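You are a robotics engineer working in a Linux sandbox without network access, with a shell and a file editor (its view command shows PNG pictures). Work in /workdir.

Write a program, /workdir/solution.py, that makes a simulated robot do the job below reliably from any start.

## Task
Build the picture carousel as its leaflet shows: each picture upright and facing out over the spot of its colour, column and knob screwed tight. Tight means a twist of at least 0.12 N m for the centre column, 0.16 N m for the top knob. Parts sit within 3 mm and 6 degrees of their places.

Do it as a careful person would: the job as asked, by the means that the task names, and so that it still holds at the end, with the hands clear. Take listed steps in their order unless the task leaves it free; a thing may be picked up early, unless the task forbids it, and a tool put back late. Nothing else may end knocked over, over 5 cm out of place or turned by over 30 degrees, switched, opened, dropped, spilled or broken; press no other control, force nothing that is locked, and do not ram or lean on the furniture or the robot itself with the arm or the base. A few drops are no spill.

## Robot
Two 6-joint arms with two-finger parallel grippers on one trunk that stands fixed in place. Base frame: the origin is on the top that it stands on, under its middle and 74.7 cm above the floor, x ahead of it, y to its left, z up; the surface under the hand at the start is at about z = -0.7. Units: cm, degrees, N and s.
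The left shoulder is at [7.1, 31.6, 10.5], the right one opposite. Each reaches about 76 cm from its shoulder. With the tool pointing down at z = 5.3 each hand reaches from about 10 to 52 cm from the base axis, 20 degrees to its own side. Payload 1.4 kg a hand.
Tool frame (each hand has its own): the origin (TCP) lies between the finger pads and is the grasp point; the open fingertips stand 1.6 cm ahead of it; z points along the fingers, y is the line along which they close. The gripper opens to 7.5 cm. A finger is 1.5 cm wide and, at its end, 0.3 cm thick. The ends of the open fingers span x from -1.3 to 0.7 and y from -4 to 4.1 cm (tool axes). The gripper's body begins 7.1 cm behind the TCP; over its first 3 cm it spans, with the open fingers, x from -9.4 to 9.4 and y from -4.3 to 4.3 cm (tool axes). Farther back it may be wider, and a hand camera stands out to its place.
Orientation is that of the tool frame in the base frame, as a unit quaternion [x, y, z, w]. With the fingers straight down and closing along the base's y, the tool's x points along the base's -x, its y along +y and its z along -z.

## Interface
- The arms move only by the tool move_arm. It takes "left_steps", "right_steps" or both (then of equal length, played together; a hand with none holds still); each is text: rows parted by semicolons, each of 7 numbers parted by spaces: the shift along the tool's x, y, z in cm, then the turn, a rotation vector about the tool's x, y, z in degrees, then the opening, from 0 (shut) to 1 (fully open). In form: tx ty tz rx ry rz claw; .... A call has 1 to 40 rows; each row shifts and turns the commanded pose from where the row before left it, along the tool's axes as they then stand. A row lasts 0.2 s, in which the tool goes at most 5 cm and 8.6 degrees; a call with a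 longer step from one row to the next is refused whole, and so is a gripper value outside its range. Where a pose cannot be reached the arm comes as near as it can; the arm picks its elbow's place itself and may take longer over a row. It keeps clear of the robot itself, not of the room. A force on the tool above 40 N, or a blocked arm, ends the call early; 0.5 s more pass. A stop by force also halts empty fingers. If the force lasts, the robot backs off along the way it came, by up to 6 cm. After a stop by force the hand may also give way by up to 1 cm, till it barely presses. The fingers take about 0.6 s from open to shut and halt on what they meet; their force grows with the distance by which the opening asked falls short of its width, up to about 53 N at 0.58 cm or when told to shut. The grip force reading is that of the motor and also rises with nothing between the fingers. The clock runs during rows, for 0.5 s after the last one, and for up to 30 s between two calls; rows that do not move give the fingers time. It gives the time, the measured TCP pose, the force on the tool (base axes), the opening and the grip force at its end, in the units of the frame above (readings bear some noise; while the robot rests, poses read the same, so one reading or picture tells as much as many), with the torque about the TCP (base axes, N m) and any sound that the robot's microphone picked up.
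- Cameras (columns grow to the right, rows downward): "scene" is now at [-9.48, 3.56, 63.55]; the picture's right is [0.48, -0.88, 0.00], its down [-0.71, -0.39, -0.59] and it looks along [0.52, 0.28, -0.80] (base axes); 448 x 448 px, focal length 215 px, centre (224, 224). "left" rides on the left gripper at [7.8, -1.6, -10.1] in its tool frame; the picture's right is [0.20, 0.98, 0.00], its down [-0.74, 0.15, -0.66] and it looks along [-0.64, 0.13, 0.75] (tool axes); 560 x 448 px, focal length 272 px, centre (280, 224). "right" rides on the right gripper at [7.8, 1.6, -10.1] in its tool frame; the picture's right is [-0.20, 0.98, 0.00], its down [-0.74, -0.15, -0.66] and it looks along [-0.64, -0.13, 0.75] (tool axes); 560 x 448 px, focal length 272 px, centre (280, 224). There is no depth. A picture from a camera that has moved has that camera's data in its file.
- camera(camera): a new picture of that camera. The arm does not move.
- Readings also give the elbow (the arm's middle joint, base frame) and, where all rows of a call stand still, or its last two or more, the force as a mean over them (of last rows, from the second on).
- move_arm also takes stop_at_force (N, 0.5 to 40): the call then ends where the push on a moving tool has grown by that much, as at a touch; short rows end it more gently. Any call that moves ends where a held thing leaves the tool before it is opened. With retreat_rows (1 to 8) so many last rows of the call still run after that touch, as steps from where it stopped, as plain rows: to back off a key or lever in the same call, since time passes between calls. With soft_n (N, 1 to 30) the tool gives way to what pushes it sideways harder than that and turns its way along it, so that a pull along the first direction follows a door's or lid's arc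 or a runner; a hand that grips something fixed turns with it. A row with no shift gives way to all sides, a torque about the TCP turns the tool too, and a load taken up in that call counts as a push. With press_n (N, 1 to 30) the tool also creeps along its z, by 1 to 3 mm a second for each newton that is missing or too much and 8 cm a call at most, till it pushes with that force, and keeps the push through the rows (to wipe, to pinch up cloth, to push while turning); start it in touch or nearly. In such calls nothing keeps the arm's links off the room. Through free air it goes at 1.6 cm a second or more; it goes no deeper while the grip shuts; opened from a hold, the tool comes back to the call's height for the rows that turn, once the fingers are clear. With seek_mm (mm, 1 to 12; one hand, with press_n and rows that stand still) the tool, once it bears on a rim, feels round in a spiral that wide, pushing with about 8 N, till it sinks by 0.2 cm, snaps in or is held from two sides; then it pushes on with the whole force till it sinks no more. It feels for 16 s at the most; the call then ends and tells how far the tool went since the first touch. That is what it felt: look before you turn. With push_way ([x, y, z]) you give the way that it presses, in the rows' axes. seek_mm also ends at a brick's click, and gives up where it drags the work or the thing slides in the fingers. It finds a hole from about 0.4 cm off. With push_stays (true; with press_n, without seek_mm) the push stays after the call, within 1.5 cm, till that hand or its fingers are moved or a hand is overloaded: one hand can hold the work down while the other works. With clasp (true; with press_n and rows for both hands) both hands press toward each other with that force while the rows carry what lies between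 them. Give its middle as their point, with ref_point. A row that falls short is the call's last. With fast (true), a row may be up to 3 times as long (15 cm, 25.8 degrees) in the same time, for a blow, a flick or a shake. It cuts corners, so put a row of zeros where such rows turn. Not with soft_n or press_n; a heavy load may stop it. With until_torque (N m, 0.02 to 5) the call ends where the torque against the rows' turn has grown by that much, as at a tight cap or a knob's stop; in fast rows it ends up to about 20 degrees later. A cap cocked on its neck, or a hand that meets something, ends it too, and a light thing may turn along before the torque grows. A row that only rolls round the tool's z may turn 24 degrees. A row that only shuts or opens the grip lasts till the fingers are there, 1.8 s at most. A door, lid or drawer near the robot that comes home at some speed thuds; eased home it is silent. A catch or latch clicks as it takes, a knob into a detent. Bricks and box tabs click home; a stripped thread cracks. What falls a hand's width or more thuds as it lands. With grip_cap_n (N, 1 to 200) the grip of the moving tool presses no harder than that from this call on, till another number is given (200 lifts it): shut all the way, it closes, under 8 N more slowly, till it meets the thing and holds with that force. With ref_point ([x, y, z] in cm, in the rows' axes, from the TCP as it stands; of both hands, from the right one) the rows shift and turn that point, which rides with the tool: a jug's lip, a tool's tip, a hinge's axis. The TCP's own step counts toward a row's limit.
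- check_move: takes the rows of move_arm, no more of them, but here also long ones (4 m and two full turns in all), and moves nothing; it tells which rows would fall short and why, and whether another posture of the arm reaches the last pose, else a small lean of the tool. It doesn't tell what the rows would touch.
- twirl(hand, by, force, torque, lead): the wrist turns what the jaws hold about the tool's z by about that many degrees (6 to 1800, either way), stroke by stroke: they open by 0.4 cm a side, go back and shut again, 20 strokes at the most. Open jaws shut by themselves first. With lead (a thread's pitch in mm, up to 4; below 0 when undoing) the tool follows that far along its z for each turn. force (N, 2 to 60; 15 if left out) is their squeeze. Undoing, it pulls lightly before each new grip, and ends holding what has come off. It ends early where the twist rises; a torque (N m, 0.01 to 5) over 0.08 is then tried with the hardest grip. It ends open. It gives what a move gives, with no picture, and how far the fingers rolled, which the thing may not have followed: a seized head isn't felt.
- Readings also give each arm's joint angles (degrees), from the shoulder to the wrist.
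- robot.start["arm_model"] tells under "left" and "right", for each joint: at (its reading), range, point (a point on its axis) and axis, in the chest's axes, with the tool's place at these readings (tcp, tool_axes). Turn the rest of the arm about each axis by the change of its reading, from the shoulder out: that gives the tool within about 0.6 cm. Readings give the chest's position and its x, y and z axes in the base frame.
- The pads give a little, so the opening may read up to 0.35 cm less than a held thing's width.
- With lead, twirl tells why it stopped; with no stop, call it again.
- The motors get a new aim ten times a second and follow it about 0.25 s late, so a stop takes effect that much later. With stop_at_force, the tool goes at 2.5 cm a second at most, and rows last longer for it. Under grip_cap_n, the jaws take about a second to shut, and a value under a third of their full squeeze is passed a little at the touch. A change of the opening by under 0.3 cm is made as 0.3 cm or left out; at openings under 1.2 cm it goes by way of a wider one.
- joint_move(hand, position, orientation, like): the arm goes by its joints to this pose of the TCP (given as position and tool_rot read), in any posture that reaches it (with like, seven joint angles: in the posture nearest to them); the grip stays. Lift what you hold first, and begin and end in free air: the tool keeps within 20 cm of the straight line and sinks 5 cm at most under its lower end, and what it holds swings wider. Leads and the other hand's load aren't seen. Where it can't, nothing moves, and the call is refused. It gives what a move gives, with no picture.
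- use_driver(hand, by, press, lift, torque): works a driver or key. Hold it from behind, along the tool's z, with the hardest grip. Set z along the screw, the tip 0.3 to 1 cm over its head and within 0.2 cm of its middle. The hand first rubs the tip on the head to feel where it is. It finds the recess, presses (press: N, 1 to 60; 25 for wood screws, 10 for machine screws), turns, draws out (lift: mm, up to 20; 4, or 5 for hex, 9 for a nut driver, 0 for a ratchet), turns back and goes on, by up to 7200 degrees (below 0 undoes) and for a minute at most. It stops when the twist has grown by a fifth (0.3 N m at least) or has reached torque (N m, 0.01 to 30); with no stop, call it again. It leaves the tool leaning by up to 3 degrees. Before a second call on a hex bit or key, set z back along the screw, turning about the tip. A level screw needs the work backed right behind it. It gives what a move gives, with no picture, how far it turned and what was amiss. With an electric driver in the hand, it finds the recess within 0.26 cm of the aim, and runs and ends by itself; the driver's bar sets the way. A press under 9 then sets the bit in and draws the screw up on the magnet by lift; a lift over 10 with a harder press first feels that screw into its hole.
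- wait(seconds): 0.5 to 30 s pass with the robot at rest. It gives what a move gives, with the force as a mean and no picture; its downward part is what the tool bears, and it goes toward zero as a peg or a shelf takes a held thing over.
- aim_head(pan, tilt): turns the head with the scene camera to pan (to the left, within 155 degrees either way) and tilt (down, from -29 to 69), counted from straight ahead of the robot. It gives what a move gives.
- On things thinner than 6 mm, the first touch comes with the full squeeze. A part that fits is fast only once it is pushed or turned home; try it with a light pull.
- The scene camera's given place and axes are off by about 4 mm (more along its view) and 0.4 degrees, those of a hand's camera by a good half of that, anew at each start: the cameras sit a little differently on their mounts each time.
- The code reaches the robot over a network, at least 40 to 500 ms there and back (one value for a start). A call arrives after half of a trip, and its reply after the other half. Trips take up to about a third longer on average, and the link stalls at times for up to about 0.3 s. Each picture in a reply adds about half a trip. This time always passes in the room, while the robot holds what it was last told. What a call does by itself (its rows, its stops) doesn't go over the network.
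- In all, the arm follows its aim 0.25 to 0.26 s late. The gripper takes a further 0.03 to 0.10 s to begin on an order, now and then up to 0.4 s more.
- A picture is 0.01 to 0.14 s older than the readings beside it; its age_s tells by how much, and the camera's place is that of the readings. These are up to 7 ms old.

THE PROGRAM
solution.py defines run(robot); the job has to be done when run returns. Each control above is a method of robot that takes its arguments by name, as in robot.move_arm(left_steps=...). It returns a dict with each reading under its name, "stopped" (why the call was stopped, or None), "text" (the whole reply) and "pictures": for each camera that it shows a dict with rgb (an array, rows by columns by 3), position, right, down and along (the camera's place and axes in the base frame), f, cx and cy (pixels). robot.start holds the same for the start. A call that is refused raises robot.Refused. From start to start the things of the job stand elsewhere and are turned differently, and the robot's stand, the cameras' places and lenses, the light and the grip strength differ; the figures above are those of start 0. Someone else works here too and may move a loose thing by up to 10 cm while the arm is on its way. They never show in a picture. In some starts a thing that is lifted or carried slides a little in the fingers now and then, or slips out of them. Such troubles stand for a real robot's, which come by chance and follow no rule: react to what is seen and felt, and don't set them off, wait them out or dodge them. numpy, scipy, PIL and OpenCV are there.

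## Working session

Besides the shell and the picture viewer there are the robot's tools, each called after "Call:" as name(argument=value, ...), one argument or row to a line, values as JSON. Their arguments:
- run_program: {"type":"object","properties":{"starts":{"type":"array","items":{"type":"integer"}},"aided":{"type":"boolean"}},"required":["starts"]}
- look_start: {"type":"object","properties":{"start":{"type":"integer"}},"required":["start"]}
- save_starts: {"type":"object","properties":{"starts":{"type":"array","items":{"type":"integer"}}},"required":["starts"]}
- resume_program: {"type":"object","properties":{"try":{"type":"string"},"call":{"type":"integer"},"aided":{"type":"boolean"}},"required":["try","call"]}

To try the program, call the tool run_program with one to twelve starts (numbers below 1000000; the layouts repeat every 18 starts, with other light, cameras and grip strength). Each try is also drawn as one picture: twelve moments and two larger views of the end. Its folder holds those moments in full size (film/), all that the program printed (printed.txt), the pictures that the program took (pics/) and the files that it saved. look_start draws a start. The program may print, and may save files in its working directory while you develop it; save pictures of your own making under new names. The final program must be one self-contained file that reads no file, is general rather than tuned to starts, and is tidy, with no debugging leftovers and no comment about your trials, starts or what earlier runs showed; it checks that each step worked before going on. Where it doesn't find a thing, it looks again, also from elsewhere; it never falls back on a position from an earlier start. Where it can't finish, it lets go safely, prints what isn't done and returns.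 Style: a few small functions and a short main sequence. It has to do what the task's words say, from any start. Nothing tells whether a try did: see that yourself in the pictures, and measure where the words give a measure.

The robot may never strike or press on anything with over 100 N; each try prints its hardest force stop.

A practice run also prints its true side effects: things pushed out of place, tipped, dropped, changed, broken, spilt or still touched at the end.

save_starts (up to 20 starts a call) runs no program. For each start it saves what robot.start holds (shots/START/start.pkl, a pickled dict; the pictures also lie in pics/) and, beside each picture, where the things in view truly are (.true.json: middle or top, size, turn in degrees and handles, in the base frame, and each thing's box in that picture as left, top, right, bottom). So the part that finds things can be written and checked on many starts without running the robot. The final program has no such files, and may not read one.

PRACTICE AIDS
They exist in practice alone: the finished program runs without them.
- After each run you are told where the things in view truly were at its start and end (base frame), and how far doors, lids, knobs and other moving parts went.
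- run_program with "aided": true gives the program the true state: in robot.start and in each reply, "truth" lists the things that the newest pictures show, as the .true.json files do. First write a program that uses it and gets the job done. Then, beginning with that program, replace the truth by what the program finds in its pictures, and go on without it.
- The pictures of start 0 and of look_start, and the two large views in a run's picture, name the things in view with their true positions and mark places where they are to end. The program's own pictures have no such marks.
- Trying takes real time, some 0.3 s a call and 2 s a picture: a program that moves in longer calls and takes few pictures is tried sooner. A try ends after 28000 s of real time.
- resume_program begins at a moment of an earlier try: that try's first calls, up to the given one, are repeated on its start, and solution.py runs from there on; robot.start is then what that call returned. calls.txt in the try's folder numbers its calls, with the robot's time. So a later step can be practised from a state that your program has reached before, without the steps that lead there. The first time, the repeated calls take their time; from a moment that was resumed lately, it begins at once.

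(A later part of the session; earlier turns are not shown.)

```bash
cd /workdir; cat src/e_arm.py src/f_cell.py
```

```text
# ---------------------------------------------------------------- arms

MOUNTS = {"left": [7.785, -1.565, -10.08, -34.40, -27.93, 74.70], "right": [7.875, 1.667, -10.0, -29.58, -36.23, 96.79]}
LOWEST = np.array([-140, -60, 26, -84, 10, -113])
HIGHEST = np.array([165, 112, 150, 85, 170, 113])
STICTION = np.array([0.5, 1.05, 0.9, 1.0, 0.7, 0.75])
SCATTER = np.array([0.15, 0.25, 0.28, 0.28, 0.13, 0.13])
BACKLASH = np.array([0.22, 0.05, 0.02, 0.05, 0.08, 0.07])
WOBBLE = [0.07, 0.06, 0.06, 0.1, 0.08, 0.1]
DRIFT = [0.04, 0.08, 0.08, 0.1, 0.05, 0.05]
STIFFNESS = np.radians([80, 80, 80, 10, 10, 10])  # N m per degree
FULL_GAP = 7.5
SHOULDER = np.array([0, 1.0, 0, 0, 0, 0])
FINGER_BALLS = np.array([(0.35, 1.3, 0.25), (-0.3, 1.3, 0.25), (0.35, 0.4, 0.35), (-1, 0.4, 0.35), (0.3, -1, 0.5), (-0.9, -1, 0.5),
                         (-2, -1, 0.5), (0.2, -2.6, 0.8), (-1.5, -2.6, 0.8), (-3.2, -2.6, 0.8), (0, -4.5, 1.2), (-2.5, -4.5, 1.2),
                         (-5, -4.6, 1.2), (0, -6, 1.5), (-3, -6, 1.5), (-6, -6, 1.5), (-8.6, -6.4, 1.5)])  # x, z, radius
HAND_BALLS = np.array([(x, y, -8.2, 2) for x in (-7.6, -4.4, -1.2) for y in (-3, 0, 3)]
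                      + [(-4.4, 0, -11, 3.5), (-4.4, 0, -16.6, 4.5), (1, 0, -11.3, 1.6), (4.5, 0, -11.2, 1.9)])


class Arm:
    """One arm: where it is told to be (aim), where it reads (q), and how the truth differs from that."""
    parent = None

    def __init__(self, robot, belief, name):
        self.robot, self.belief, self.name, self.side = robot, belief, name, 1 if name == "left" else -1
        self.base = Frame(belief, None, shift(6, 30 * self.side) @ rot("y", -0.9), [1.3, 0.3, 0.6, 0.3, 0.4, 0.2])
        self.camera = Frame(belief, self, to_pose(MOUNTS[name]), [0.16, 0.16, 0.3, 0.22, 0.22, 0.22])
        self.fingers = Part(belief, "fingers", OPEN_FINGERS, self, np.eye(4), np.zeros(6))
        self.flange = Frame(belief, None, np.eye(4), [0.15, 0.1, 0.2, 0, 0, 0])
        self.grip = Frame(belief, self, np.eye(4), np.zeros(6))
        self.offsets, self.sag, self.wobble = np.zeros(6), np.array([0, 0.05, 0.06, 0.5, 0.7, 0.5]), np.zeros(6)
        self.index = belief.sign_up(self, 18)
        belief.forget(self.index, [0.3, 0.6, 1.2, 3.5, 0.6, 3.5] + [0, 0.03, 0.08, 0.3, 0.4, 0.4] + WOBBLE)
        self.read(robot.start)
        self.aim, self.opening, self.in_step, self.held = self.q, FULL_GAP, False, None
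        self.lag = 0.8 * STICTION

    def read(self, reply):
        pose = shift(*reply[self.name + "_position"])
        pose[:3, :3] = Rotation.from_quat(reply[self.name + "_tool_rot"]).as_matrix()
        self.read_pose(pose)
        self.reply, self.gap = reply, reply[self.name + "_finger_gap"]

    def read_pose(self, pose):
        self.q = inverse(self.side, shift(-6, -30 * self.side) @ pose)

    def correct(self, step):
        self.offsets, self.sag, self.wobble = np.array([self.offsets, self.sag, self.wobble]) + step.reshape(3, 6)

    def errors(self, q):
        play = BACKLASH * np.clip((self.aim - self.q) / 0.4, -1, 1)
        return self.offsets + self.sag * gravity_torques(self.side, q) + self.wobble - play

    def pose(self, q=None):
        """The true pose of the tool, now or at other joint readings."""
        q = self.q if q is None else q
        return self.base.pose() @ forward(self.side, q + self.errors(q)) @ self.flange.local

    def solve(self, pose):
        """The joint readings at which the tool truly has this pose."""
        q = inverse(self.side, inv(self.base.pose()) @ pose @ inv(self.flange.local))
        return q - self.errors(q - self.offsets)

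    def jacobian(self):
        twists, jacobian = self.joint_twists(self.q, np.zeros(3)), self.base.jacobian()
        jacobian[:, self.index] = np.c_[twists, twists * gravity_torques(self.side, self.q), twists]
        jacobian[:, self.flange.index] = adjoint(self.pose())
        return jacobian

    def solids(self):
        """The gripper, as it hides things from its camera."""
        half = self.gap / 2
        places = [shift(0, half), shift(0, -half) @ np.diag([1, -1, 1, 1])]
        return np.concatenate([PALM] + [FINGER @ inv(place) for place in places]) @ inv(self.pose())

    def hand_balls(self, q, gap):
        """Centres and radii of balls that cover the hand."""
        x, z, radius = FINGER_BALLS.T
        fingers = [np.c_[x, side * (gap / 2 + radius), z, radius] for side in (-1, 1)]
        balls = np.concatenate(fingers + [HAND_BALLS, [(8.4, -1.6 * self.side, -11, 2.2)]])
        return apply(self.pose(q), balls[:, :3]), balls[:, 3]

    def limb_balls(self, q):
        """The same for the base, the upper arm (seven balls together), the forearm and the wrist."""
        frames = [self.base.pose() @ frame for frame, _ in links(self.side, q)]
        places = {0: [(0, 0, -7), (0, 0, -2)], 1: [(0, 0, z) for z in (0, 6.5, 13, 19.5, 26)],
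                  2: [(x, 0, 6) for x in (2, 8, 14, 19, 24.5)], 3: [(3, 0, 4), (7.4, 0, 5)]}
        return np.concatenate([apply(frames[j], np.array(points)) for j, points in places.items()], -2), np.full(14, 4.6)

    def balls(self):
        return [np.concatenate(both) for both in zip(self.hand_balls(self.q, self.gap), self.limb_balls(self.q))]

    def joint_twists(self, q, point):
        """How each joint moves a point of the tool, and turns the tool, per degree."""
        joints = links(self.side, q + self.errors(q))
        twists = np.array([np.r_[np.radians(np.cross(frame[:3, 3], axis)), axis] for frame, axis in joints]).T
        return adjoint(shift(*-point) @ self.base.pose()) @ twists

    def strain(self, q, point, force, torque=(0, 0, 0)):
        """How far the aim has to lie beyond the soft joints to exert this force and torque at the point."""
        twists = self.joint_twists(q, point)
        return (np.degrees(twists[:3].T) @ force / 100 + twists[3:].T @ torque) / STIFFNESS

    def picture(self):
        picture = self.robot.camera(camera=self.name)["pictures"][self.name]
        self.read_pose(camera_pose(picture) @ inv(to_pose(MOUNTS[self.name])))
        self.wobble = np.zeros(6)
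        self.belief.forget(self.index[12:], WOBBLE)
        return picture

    def rows_to(self, aim, pace):
        """Rows along the straight way of the joints, at this share of the top speed."""
        for count in range(1, 400):
            poses = forward(self.side, np.linspace(self.aim, aim, count + 1))
            steps = np.array([to_twist(step) for step in inv(poses[:-1]) @ poses[1:]])
            if norm(steps[:, :3], axis=1).max() < 4.9 * pace and norm(steps[:, 3:], axis=1).max() < 8.5 * pace:
                break
        self.aim = aim
        return [" ".join(f"{value:.5f}" for value in [*step, self.opening / FULL_GAP]) for step in steps]

    def send(self, aims, pace=1.0):
        """Commands the joints through these aims."""
        rows = [row for aim in aims for row in self.rows_to(np.clip(aim, LOWEST - 2.5, HIGHEST + 2.5), pace)]
        for first in range(0, len(rows), 40):
            self.read(self.robot.move_arm(**{self.name + "_steps": ";".join(rows[first:first + 40])}, fast=pace > 1))
            if self.reply["stopped"] or "out of reach" in self.reply["text"]:
                self.aim, self.in_step = self.q, False
                raise Trouble(f"the {self.name} arm was stopped")

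    def get_in_step(self):
        """After a stop or a hard push the robot's own aim is unknown; a move by the joints sets it anew."""
        pose = shift(6, 30 * self.side) @ forward(self.side, self.aim)
        with suppress(self.robot.Refused):
            self.read(self.robot.joint_move(hand=self.name, position=pose[:3, 3].tolist(),
                                            orientation=Rotation.from_matrix(pose[:3, :3]).as_quat().tolist(),
                                            like=np.insert(self.aim, 2, 0).tolist()))
            self.in_step = True

    def move(self, goals, pace=1.0, rest=1):
        """Brings the joint readings through these goals, aiming ahead of them by the joints' friction."""
        aims, last, lead = [], self.q, self.aim - self.q
        for goal in goals:
            lead = np.where(abs(goal - last) > 0.15, 0.8 * STICTION * np.sign(goal - last), np.clip(lead, -STICTION, STICTION))
            aims, last = aims + [goal + lead], goal
        self.send(aims + aims[-1:] * rest, pace)

    def steady(self):
        """The aim at which elbow and wrist creep least while other joints move."""
        return np.r_[self.aim[:2], self.q[2:] + [-0.3, 0.2, 0, 0]]

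    def trim(self, goal, joints):
        """Sets these joints finely: each takes a run-up and stops behind its aim by as much as it last did."""
        run_up = np.where(joints, np.minimum(goal - 1.0 - np.maximum(STICTION, self.lag), self.aim), self.steady())
        aim = np.where(joints, goal + self.lag, self.steady())
        self.send([run_up, *np.linspace(run_up, aim, 4), aim], 0.25)
        self.lag += 0.5 * joints * (np.clip(aim - self.q, -STICTION, 2.5 * STICTION) - self.lag)

    def open(self, gap):
        self.opening = gap
        self.send([self.aim, self.aim])


def camera_pose(picture):
    pose = shift(*picture["position"])
    pose[:3, :3] = Rotation.from_matrix(np.transpose([picture["right"], picture["down"], picture["along"]])).as_matrix()
    return pose


# ---------------------------------------------------------------- the bench

# A paint is a middle and a spread of log(red / green), log(blue / green) and log(brightness).
BLACK = (-0.03, 0.05, -1.5), (0.1, 0.1, 0.35)
PLATE_WOOD = (0.31, -0.22, -1.0), (0.1, 0.15, 0.5)
ROD_WOOD = (0.42, -0.55, -1.9), (0.18, 0.35, 0.6)
PURPLE = (0.22, 0.34, -1.0), (0.12, 0.14, 0.5)
BLUE = (-0.27, 0.27, -1.0), (0.12, 0.12, 0.35)
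NOWHERE = shift(0, 0, -500)
FOLDED, PARKED, LOOKOUT = np.array([[0, -25.0, 95, 70, 90, 0], [0, 40, 42, 80, 90, 0], [0, -8, 84, 84, 90, 0]])


def standing(slide, turn):
    """The doubt about a thing that stands flat on its support."""
    return [slide, slide, 0.01, 0.05, 0.05, turn]


def sliding(slide, turn):
    return [slide, slide, 0, 0, 0, turn]


def level(pose, z):
    return shift(pose[0, 3], pose[1, 3], z) @ rot("z", yaw_of(pose))


class Bench:
    """The robot and the kit: where everything is, and how the arms get round it."""

    def __init__(self, robot):
        self.robot, self.belief, self.parts = robot, Belief(), []
        self.arms = [Arm(robot, self.belief, name) for name in MOUNTS]
        self.head = Frame(self.belief, None, shift(0, 0, 0.5) @ camera_pose(robot.start["pictures"]["scene"]), [0.4, 0.5, 0.7, 0.4, 0.4, 0.4])
        self.leaflet = self.add("leaflet", LEAFLET, None, shift(90))
        self.foot, self.turntable = self.add("foot", FOOT), self.add("turntable", TURNTABLE)
        self.column, self.roof = self.add("column", COLUMN), self.add("roof", ROOF)
        self.tray, self.post_rack = self.add("tray", TRAY), self.add("post rack", POST_RACK)
        self.picture_rack = self.add("picture rack", PICTURE_RACK)
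        self.glides = [self.add("glide", GLIDE, self.tray, shift(0, y, 0.4)) for y in (7.7, 4.1, 0.5)]
        self.collar = self.add("collar", COLLAR, self.tray, shift(0, -3.3, 0.4))
        self.knob = self.add("knob", KNOB, self.tray, shift(0, -7.5, 0.4))
        self.posts = [self.add("post", POST, self.post_rack, shift(x, y, 0.6) @ rot("z", -60))
                      for x in (-2.4, 2.4) for y in (-4.8, 0, 4.8)]
        self.pictures = [self.add("picture", PICTURE, self.picture_rack, shift(x, y, 0.4) @ rot("z", -90))
                         for x in (-6.2, 0, 6.2) for y in (-4.4, 4.4)]
        # What stands on the table: paint, height and size of a patch of it, and the share of its edges that has to show.
        self.looks = {self.picture_rack: (PURPLE, 6, 3, 0.45), self.turntable: (PLATE_WOOD, 0.4, 4, 0.57),
                      self.roof: (PLATE_WOOD, 0.4, 4, 0.55), self.post_rack: (ROD_WOOD, 5, 4, 0.4), self.foot: (BLACK, 1, 3, 0.5),
                      self.tray: (BLUE, 0.4, 3, 0.5), self.column: (ROD_WOOD, 3.5, 0.8, 0.45)}

    def add(self, name, shape, parent=None, local=NOWHERE):
        self.parts.append(Part(self.belief, name, shape, parent, local, standing(0.05, 1)))
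        return self.parts[-1]

    def other(self, arm):
        return self.arms[arm is self.arms[0]]

    def before_leaflet(self, points):
        """How far the points lie before the leaflet's plane, near which the wall and other leaflets stand."""
        return -apply(inv(self.leaflet.pose()), points)[..., 0]

    def covered(self, points, camera):
        eye, own = camera.pose()[:3, 3], [arm for arm in self.arms if arm is camera.parent]
        covered = hidden(points, eye, np.concatenate([thing.solids() for thing in self.parts + own]))
        for centres, radii in [arm.balls() for arm in self.arms if arm not in own]:
            rays = unit(points - eye)
            along = np.clip((centres - eye) @ rays.T, 0, norm(points - eye, axis=1))
            covered |= (norm(eye + along[..., None] * rays - centres[:, None], axis=2) < radii[:, None]).any(0)
        return covered

    def look(self, arm):
        return View(arm.picture(), arm.camera, self.covered)

    def overview(self):
        self.head.loosen([0.1] * 6)
        return View(self.robot.camera(camera="scene")["pictures"]["scene"], self.head, self.covered)

    def has_room(self, part, places):
        """Which places are not taken by the leaflet or by the things found so far."""
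        apart = [norm(places * [1, 1, 0] - other.pose()[:3, 3], axis=-1) > 1.4 * (self.looks[part][2] + self.looks[other][2])
                 for other in self.looks if other is not part]
        return np.all(apart, 0) & (self.before_leaflet(places) > -8)

    def spot(self, view, part):
        """Looks for a part all over the free bench: fits it wherever its colour shows, and keeps the best fit."""
        paint, height, size, least = self.looks[part]
        part.put(None, NOWHERE, np.zeros(6))
        places = at_height(np.mgrid[0:90:1.0, -75:105:1.0].reshape(2, -1).T, height)
        places = places[view.shows(places) & self.has_room(part, places)]
        likeness, finds = view.likeness(paint, places, size), []
        for _ in range(8):
            place, colour = places[likeness.argmax()], likeness.max()
            likeness[norm(places - place, axis=1) < 3 + size] = 0
            part.put(None, shift(*place[:2]), standing(1 + 0.7 * size, part.shape.period / 4))
            for _ in range(2):
                share, measurement = view.match(part)
                if measurement:
                    part.put(None, level(part.local @ to_pose(measurement[0]), 0), standing(0.7, 4))
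            seen = view.shows(apply(part.local, part.shape.edges[part.shape.edges[:, 3, 2] > 0.9, 0])).mean()
            finds.append(((share * min(1, seen / 0.5) + 0.3 * colour) * self.has_room(part, part.local[:3, 3]), part.local))
        score, pose = max(finds, key=lambda find: find[0])
        part.put(None, shift(*pose[:3, 3]) @ rot("z", wrap(yaw_of(pose), part.shape.period)), standing(1.5, 8))
        if score < 0.42 or not view.fit(part, least):
            part.put(None, NOWHERE, np.zeros(6))
        return part.local is not NOWHERE

    def clearance(self, arm, q, gap, skip=(), load=None):
        """The least distance from the hand and its load to anything else, for each set of joint angles."""
        centres, radii = arm.hand_balls(q, gap)
        if load is not None:
            centres, radii = np.concatenate([centres, apply(arm.pose(q), load)], -2), np.r_[radii, np.full(len(load), 0.1)]
        solids = np.concatenate([part.solids() for part in self.parts if part not in skip and part is not arm.held])
        distance = (centres @ solids[..., :3].reshape(-1, 3).T + solids[..., 3].ravel()).reshape(*centres.shape[:-1], -1, 16).max(-1).min(-1)
        distance = np.minimum(distance, np.minimum(centres[..., 2], self.before_leaflet(centres) + 10)) - radii
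        limbs, sizes = arm.limb_balls(q)
        own = norm(centres[..., None, :] - limbs[..., None, :7, :], axis=-1) - radii[:, None] - sizes[:7] - 0.7
        least = np.where(own.min((-1, -2)) > 0, distance.min(-1), -1)
        mast = np.linspace(np.zeros(3), self.head.pose()[:3, 3], 14), np.linspace(1.5, 6, 14)
        others, other_radii = mast if self.other(arm) in skip else map(np.concatenate, zip(mast, self.other(arm).balls()))
        apart = norm(np.concatenate([centres, limbs], -2)[..., None, :] - others, axis=-1) - np.r_[radii, sizes][:, None] - other_radii - 3
        return np.minimum(least, apart.min((-1, -2)))

    def route(self, arm, goal):
        """A clear way to the goal: the shoulder lifts the arm as far as needed, and lowers it again."""
        load = load_of(arm.held, inv(arm.pose()) @ arm.held.pose()) if arm.held else None
        lifts = sorted([(a, b) for a in (0, 9, 18, 28, 42) for b in (0, 9, 18, 28, 42)], key=sum)
        ways = [[arm.q - a * SHOULDER, goal - b * SHOULDER] for a, b in lifts]
        ways += [[a, np.r_[a[0], posture[1:]], np.r_[b[0], posture[1:]], b] for a, b in ways for posture in (FOLDED, a, b)]
        for margin in (2.0, 0.8):
            for way in ways:
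                path = np.concatenate([np.linspace(a, b, int(abs(b - a).max() / 2.5) + 2) for a, b in zip(way, way[1:])])
                if path[:, 1].min() > LOWEST[1] and self.clearance(arm, path, arm.opening, load=load).min() > margin:
                    return way + [goal]
        return None

    def travel(self, arm, goal):
        way = self.route(arm, goal)
        if not way:
            raise Trouble(f"there is no clear way for the {arm.name} arm")
        way = [q for q, last in zip(way, [arm.q] + way) if abs(q - last).max() > 1e-6]
        self.belief.loosen(arm.index[:6], DRIFT)
        arm.move(way, 1.0 if arm.held else 1.6, rest=2)
        if not arm.in_step:
            arm.get_in_step()

    def park(self, arm):
        """Folds the arm and swings it out of the way, as far as the wall allows."""
        for heading in (-125, -90, 0):
            goal = np.r_[heading, PARKED[1:]] if heading else FOLDED
            if self.before_leaflet(arm.hand_balls(np.linspace(FOLDED, goal, 12), FULL_GAP)[0]).min() > 12 or heading == 0:
                if abs(goal - arm.q).max() > 4:
                    self.travel(arm, goal)
                return


def load_of(part, pose):
    """Points that stand for a part with this pose in the hand."""
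    return apply(pose, part.shape.edges[::len(part.shape.edges) // 50 + 1, 0])


def effort(q):
    """How awkward these joint angles are; without end beyond the joints' ranges."""
    cost = (q[..., 5] / 100) ** 2 + ((q[..., 4] - 90) / 45) ** 2 + np.exp((q[..., 3] - HIGHEST[3]) / 2) + np.exp((LOWEST[2] - q[..., 2]) / 6)
    return np.where(((q > LOWEST) & (q < HIGHEST)).all(-1), cost, np.inf)


def lifted(arm, q, height):
    """The joint angles from which the shoulder alone lowers the tool by this height to q."""
    return q - np.multiply.outer(np.degrees(np.divide(height, norm(forward(arm.side, q)[:2, 3]) - 2)), SHOULDER)


def blindness(bench, arm, poses, points, skip):
    """For each pose of the tool, the share of the points that parts hide from its camera."""
    eyes = (poses @ arm.camera.local)[..., :3, 3]
    solids = np.concatenate([part.solids() for part in bench.parts if part not in skip])
    return np.mean([hidden(eyes.reshape(-1, 3), point, solids) for point in points], 0).reshape(eyes.shape[:-1])


def viewpoint(bench, arm, part, used=(), distances=(14,)):
    """Joint angles from which the hand's camera sees the part, unlike those used before; or None."""
    points = np.concatenate([load_of(member, member.pose()) for member in part.family()])
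    middle = (points.min(0) + points.max(0)) / 2
    heading = np.degrees(np.arctan2(*(middle - arm.base.pose()[:3, 3])[1::-1]))
    turn, pitch, roll, far = np.reshape(np.meshgrid(range(-40, 41, 20), range(10, 61, 10), range(-60, 61, 30), distances), (4, -1))
    poses = shift(*middle) @ rot("z", heading + turn) @ rot("y", 180 - pitch) @ rot("z", roll) @ shift(0.8 * (far - 15), 0, -14)
    q = arm.solve(poses)
    cost = 0.5 * effort(q) + (pitch / 45) ** 2 + far / 30 + 5 * blindness(bench, arm, poses, points[::len(points) // 10 + 1], part.family())
    for before in used:
        cost += 1.5 * np.exp(-(((q - before)[:, 3:] / [40, 25, 60]) ** 2).sum(1))
    for best in np.argsort(cost)[:np.isfinite(cost).sum()]:
        if bench.clearance(arm, lifted(arm, q[best], [0, 4]), FULL_GAP).min() > 2.5 and bench.route(arm, q[best]):
            return q[best]
    return None


def find_leaflet(bench, view):
    """The leaflet stands behind the tray, leaning back."""
    bench.leaflet.put(None, bench.tray.pose() @ shift(8, 18) @ rot("y", 29), [3, 5, 1.5, 2, 2, 3])
    return view.fit(bench.leaflet)


def outlooks(bench):
    """Yields views of the bench: the scene camera's, then those of the hands as they swing over it."""
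    yield bench.overview()
    for arm in bench.arms:
        for heading in (-75, -40, -5, 30):
            if bench.route(arm, np.r_[heading, LOOKOUT[1:]]):
                bench.travel(arm, np.r_[heading, LOOKOUT[1:]])
                yield bench.look(arm)
        bench.park(arm)


def find(bench, parts):
    for view in outlooks(bench):
        parts = [part for part in parts if not bench.spot(view, part)]
        if not parts:
            return
    raise Trouble(f"the {parts[0].name} is nowhere to be seen")


def survey(bench):
    """Finds the kit, first only as much of it as is needed to park the arms."""
    view = bench.overview()
    if bench.spot(view, bench.picture_rack) and bench.spot(view, bench.tray):
        find_leaflet(bench, view)
    for arm in bench.arms:
        arm.move([arm.q - 15 * SHOULDER, np.r_[arm.q[0], FOLDED[1:]]], 1.6)
        arm.get_in_step()
        bench.park(arm)
    find(bench, list(bench.looks))
    for arm in bench.arms:
        bench.park(arm)
    find_leaflet(bench, bench.overview())


def calibrate(bench, arm):
    """Looks at the large parts from varied postures, which teaches the filter the arm's errors."""
    large = [bench.turntable, bench.foot, bench.roof, bench.picture_rack, bench.post_rack, bench.tray]
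    near = sorted(large[:4], key=lambda part: norm((part.pose() - arm.base.pose())[:2, 3]))
    used = []
    for part in [near[0], near[0], near[1], near[0], near[2], near[1], near[0]]:
        q = viewpoint(bench, arm, part, used)
        if q is not None:
            used.append(q)
            bench.travel(arm, q)
            view = bench.look(arm)
            view.fit(arm.fingers, 0.55)
            if view.fit(part, 0.5):
                for other in large:
                    if other is not part and view.shows(apply(other.pose(), other.shape.edges[:, 0])).mean() > 0.35:
                        view.fit(other, 0.5)
    bench.park(arm)
```

```bash
cd /workdir; cat dev/e13.py; cat dev/go.sh dev/k.sh dev/s.sh; ls dev; ls
```

```text
@guarded
def run(robot):
    b=Bench(Spy(robot));survey(b)
    for a in b.arms: calibrate(b,a)
    save(b,'cal')
    for f in (fit_glides,fit_turntable,fit_column,fit_posts,fit_pictures,fit_roof,fit_collar,fit_knob):f(b)
    for a in b.arms:b.park(a)
# usage: go.sh e9 FAKESTART|- [RUN/checkpoint]
cd /workdir; sh dev/mk.sh; cat dev/lib.py dev/$1.py > solution.py
if [ -n "$3" ]; then python3 -c "
import zlib,base64;print('CHECK=',base64.b64encode(zlib.compress(open('/workdir/runs/$3.pkl','rb').read())))" >> solution.py; grep "SAVE $(basename $3) " runs/$(dirname $3)/out.txt; fi
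if [ "$2" != - ]; then cd /tmp/f; (cat /workdir/solution.py /workdir/dev/fake.py; echo "DBG['log']=0;run(Fake($2))") > f.py; OMP_NUM_THREADS=1 python3 f.py; tail -n ${N:-3} out.txt | cut -c1-200; fi
# k.sh RUN FROM : key lines of the log
sed -n "/$2/,/${3:-zzzz}/p" /workdir/runs/$1/out.txt | grep -E 'TAKE|pad |hover|press|DEV|Try|TURNED|SYNC|colours|!|Trouble' | sed -E 's/^ *#([0-9]+).* pad/#\1 pad/; s/^ *#([0-9]+).* ERR(.*DEV)/#\1 ERR\2/; s/ t=[0-9.]+//; s/ \[.*\]//; s/ MOVED turntable \([^)]*\)/ T/g; s/ tilt 0( |$)/ /g; s/hover.*dip/dip/; s/(\([^)]*\)) \1 feel \1/\1/; s/\([^)]*\) \([^)]*\) (F -?[0-9]+) (\([^)]*\) \([-0-9 ]*\)) F -?[0-9]+/\2 \1/; s/ +/ /g' | tr '\n' ' ' | sed -E 's/TAKE/\n/g; s/ +/ /g' | cut -c1-${W:-600}
for d in /workdir/runs/$1*; do echo "$(basename $d): $(grep -oE 'TAKE [a-z]+|Trying again.*|[A-Za-z]*Error.*|Trouble.*|Refused.*| ! .*' $d/out.txt | sed -E 's/TAKE (....)[a-z]*/\1/; s/Trying again, since the/~/' | cut -c1-110 | uniq -c | sed -E 's/^ *1 //; s/^ +//' | tr '\n' ' ')"; done
base0.py
c_parts_old.py
cal.pkl
cal1.py
cal2.pkl
cal2.py
crop.py
dbg0.py
e1.py
e10.py
e11.py
e12.py
e13.py
e14.py
e15.py
e2.py
e3.py
e4.py
e5.py
e6.py
e7.py
e8.py
e9.py
fake.py
ff.py
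ff2.py
ff3.py
fitshape.py
fk.sh
fs2.py
g1.py
g2.py
g3.py
go.sh
k.sh
lib.py
mk.sh
mm.py
mont.py
o.sh
raw.py
rep.py
s.sh
sub.py
sv.py
sv2.py
sv3.py
sv4.py
t.py
tr.py
vis0.py
zoom.py
dev
kin0.py
pics
runs
shots
solution.py
src
start0
tab.py
v
```

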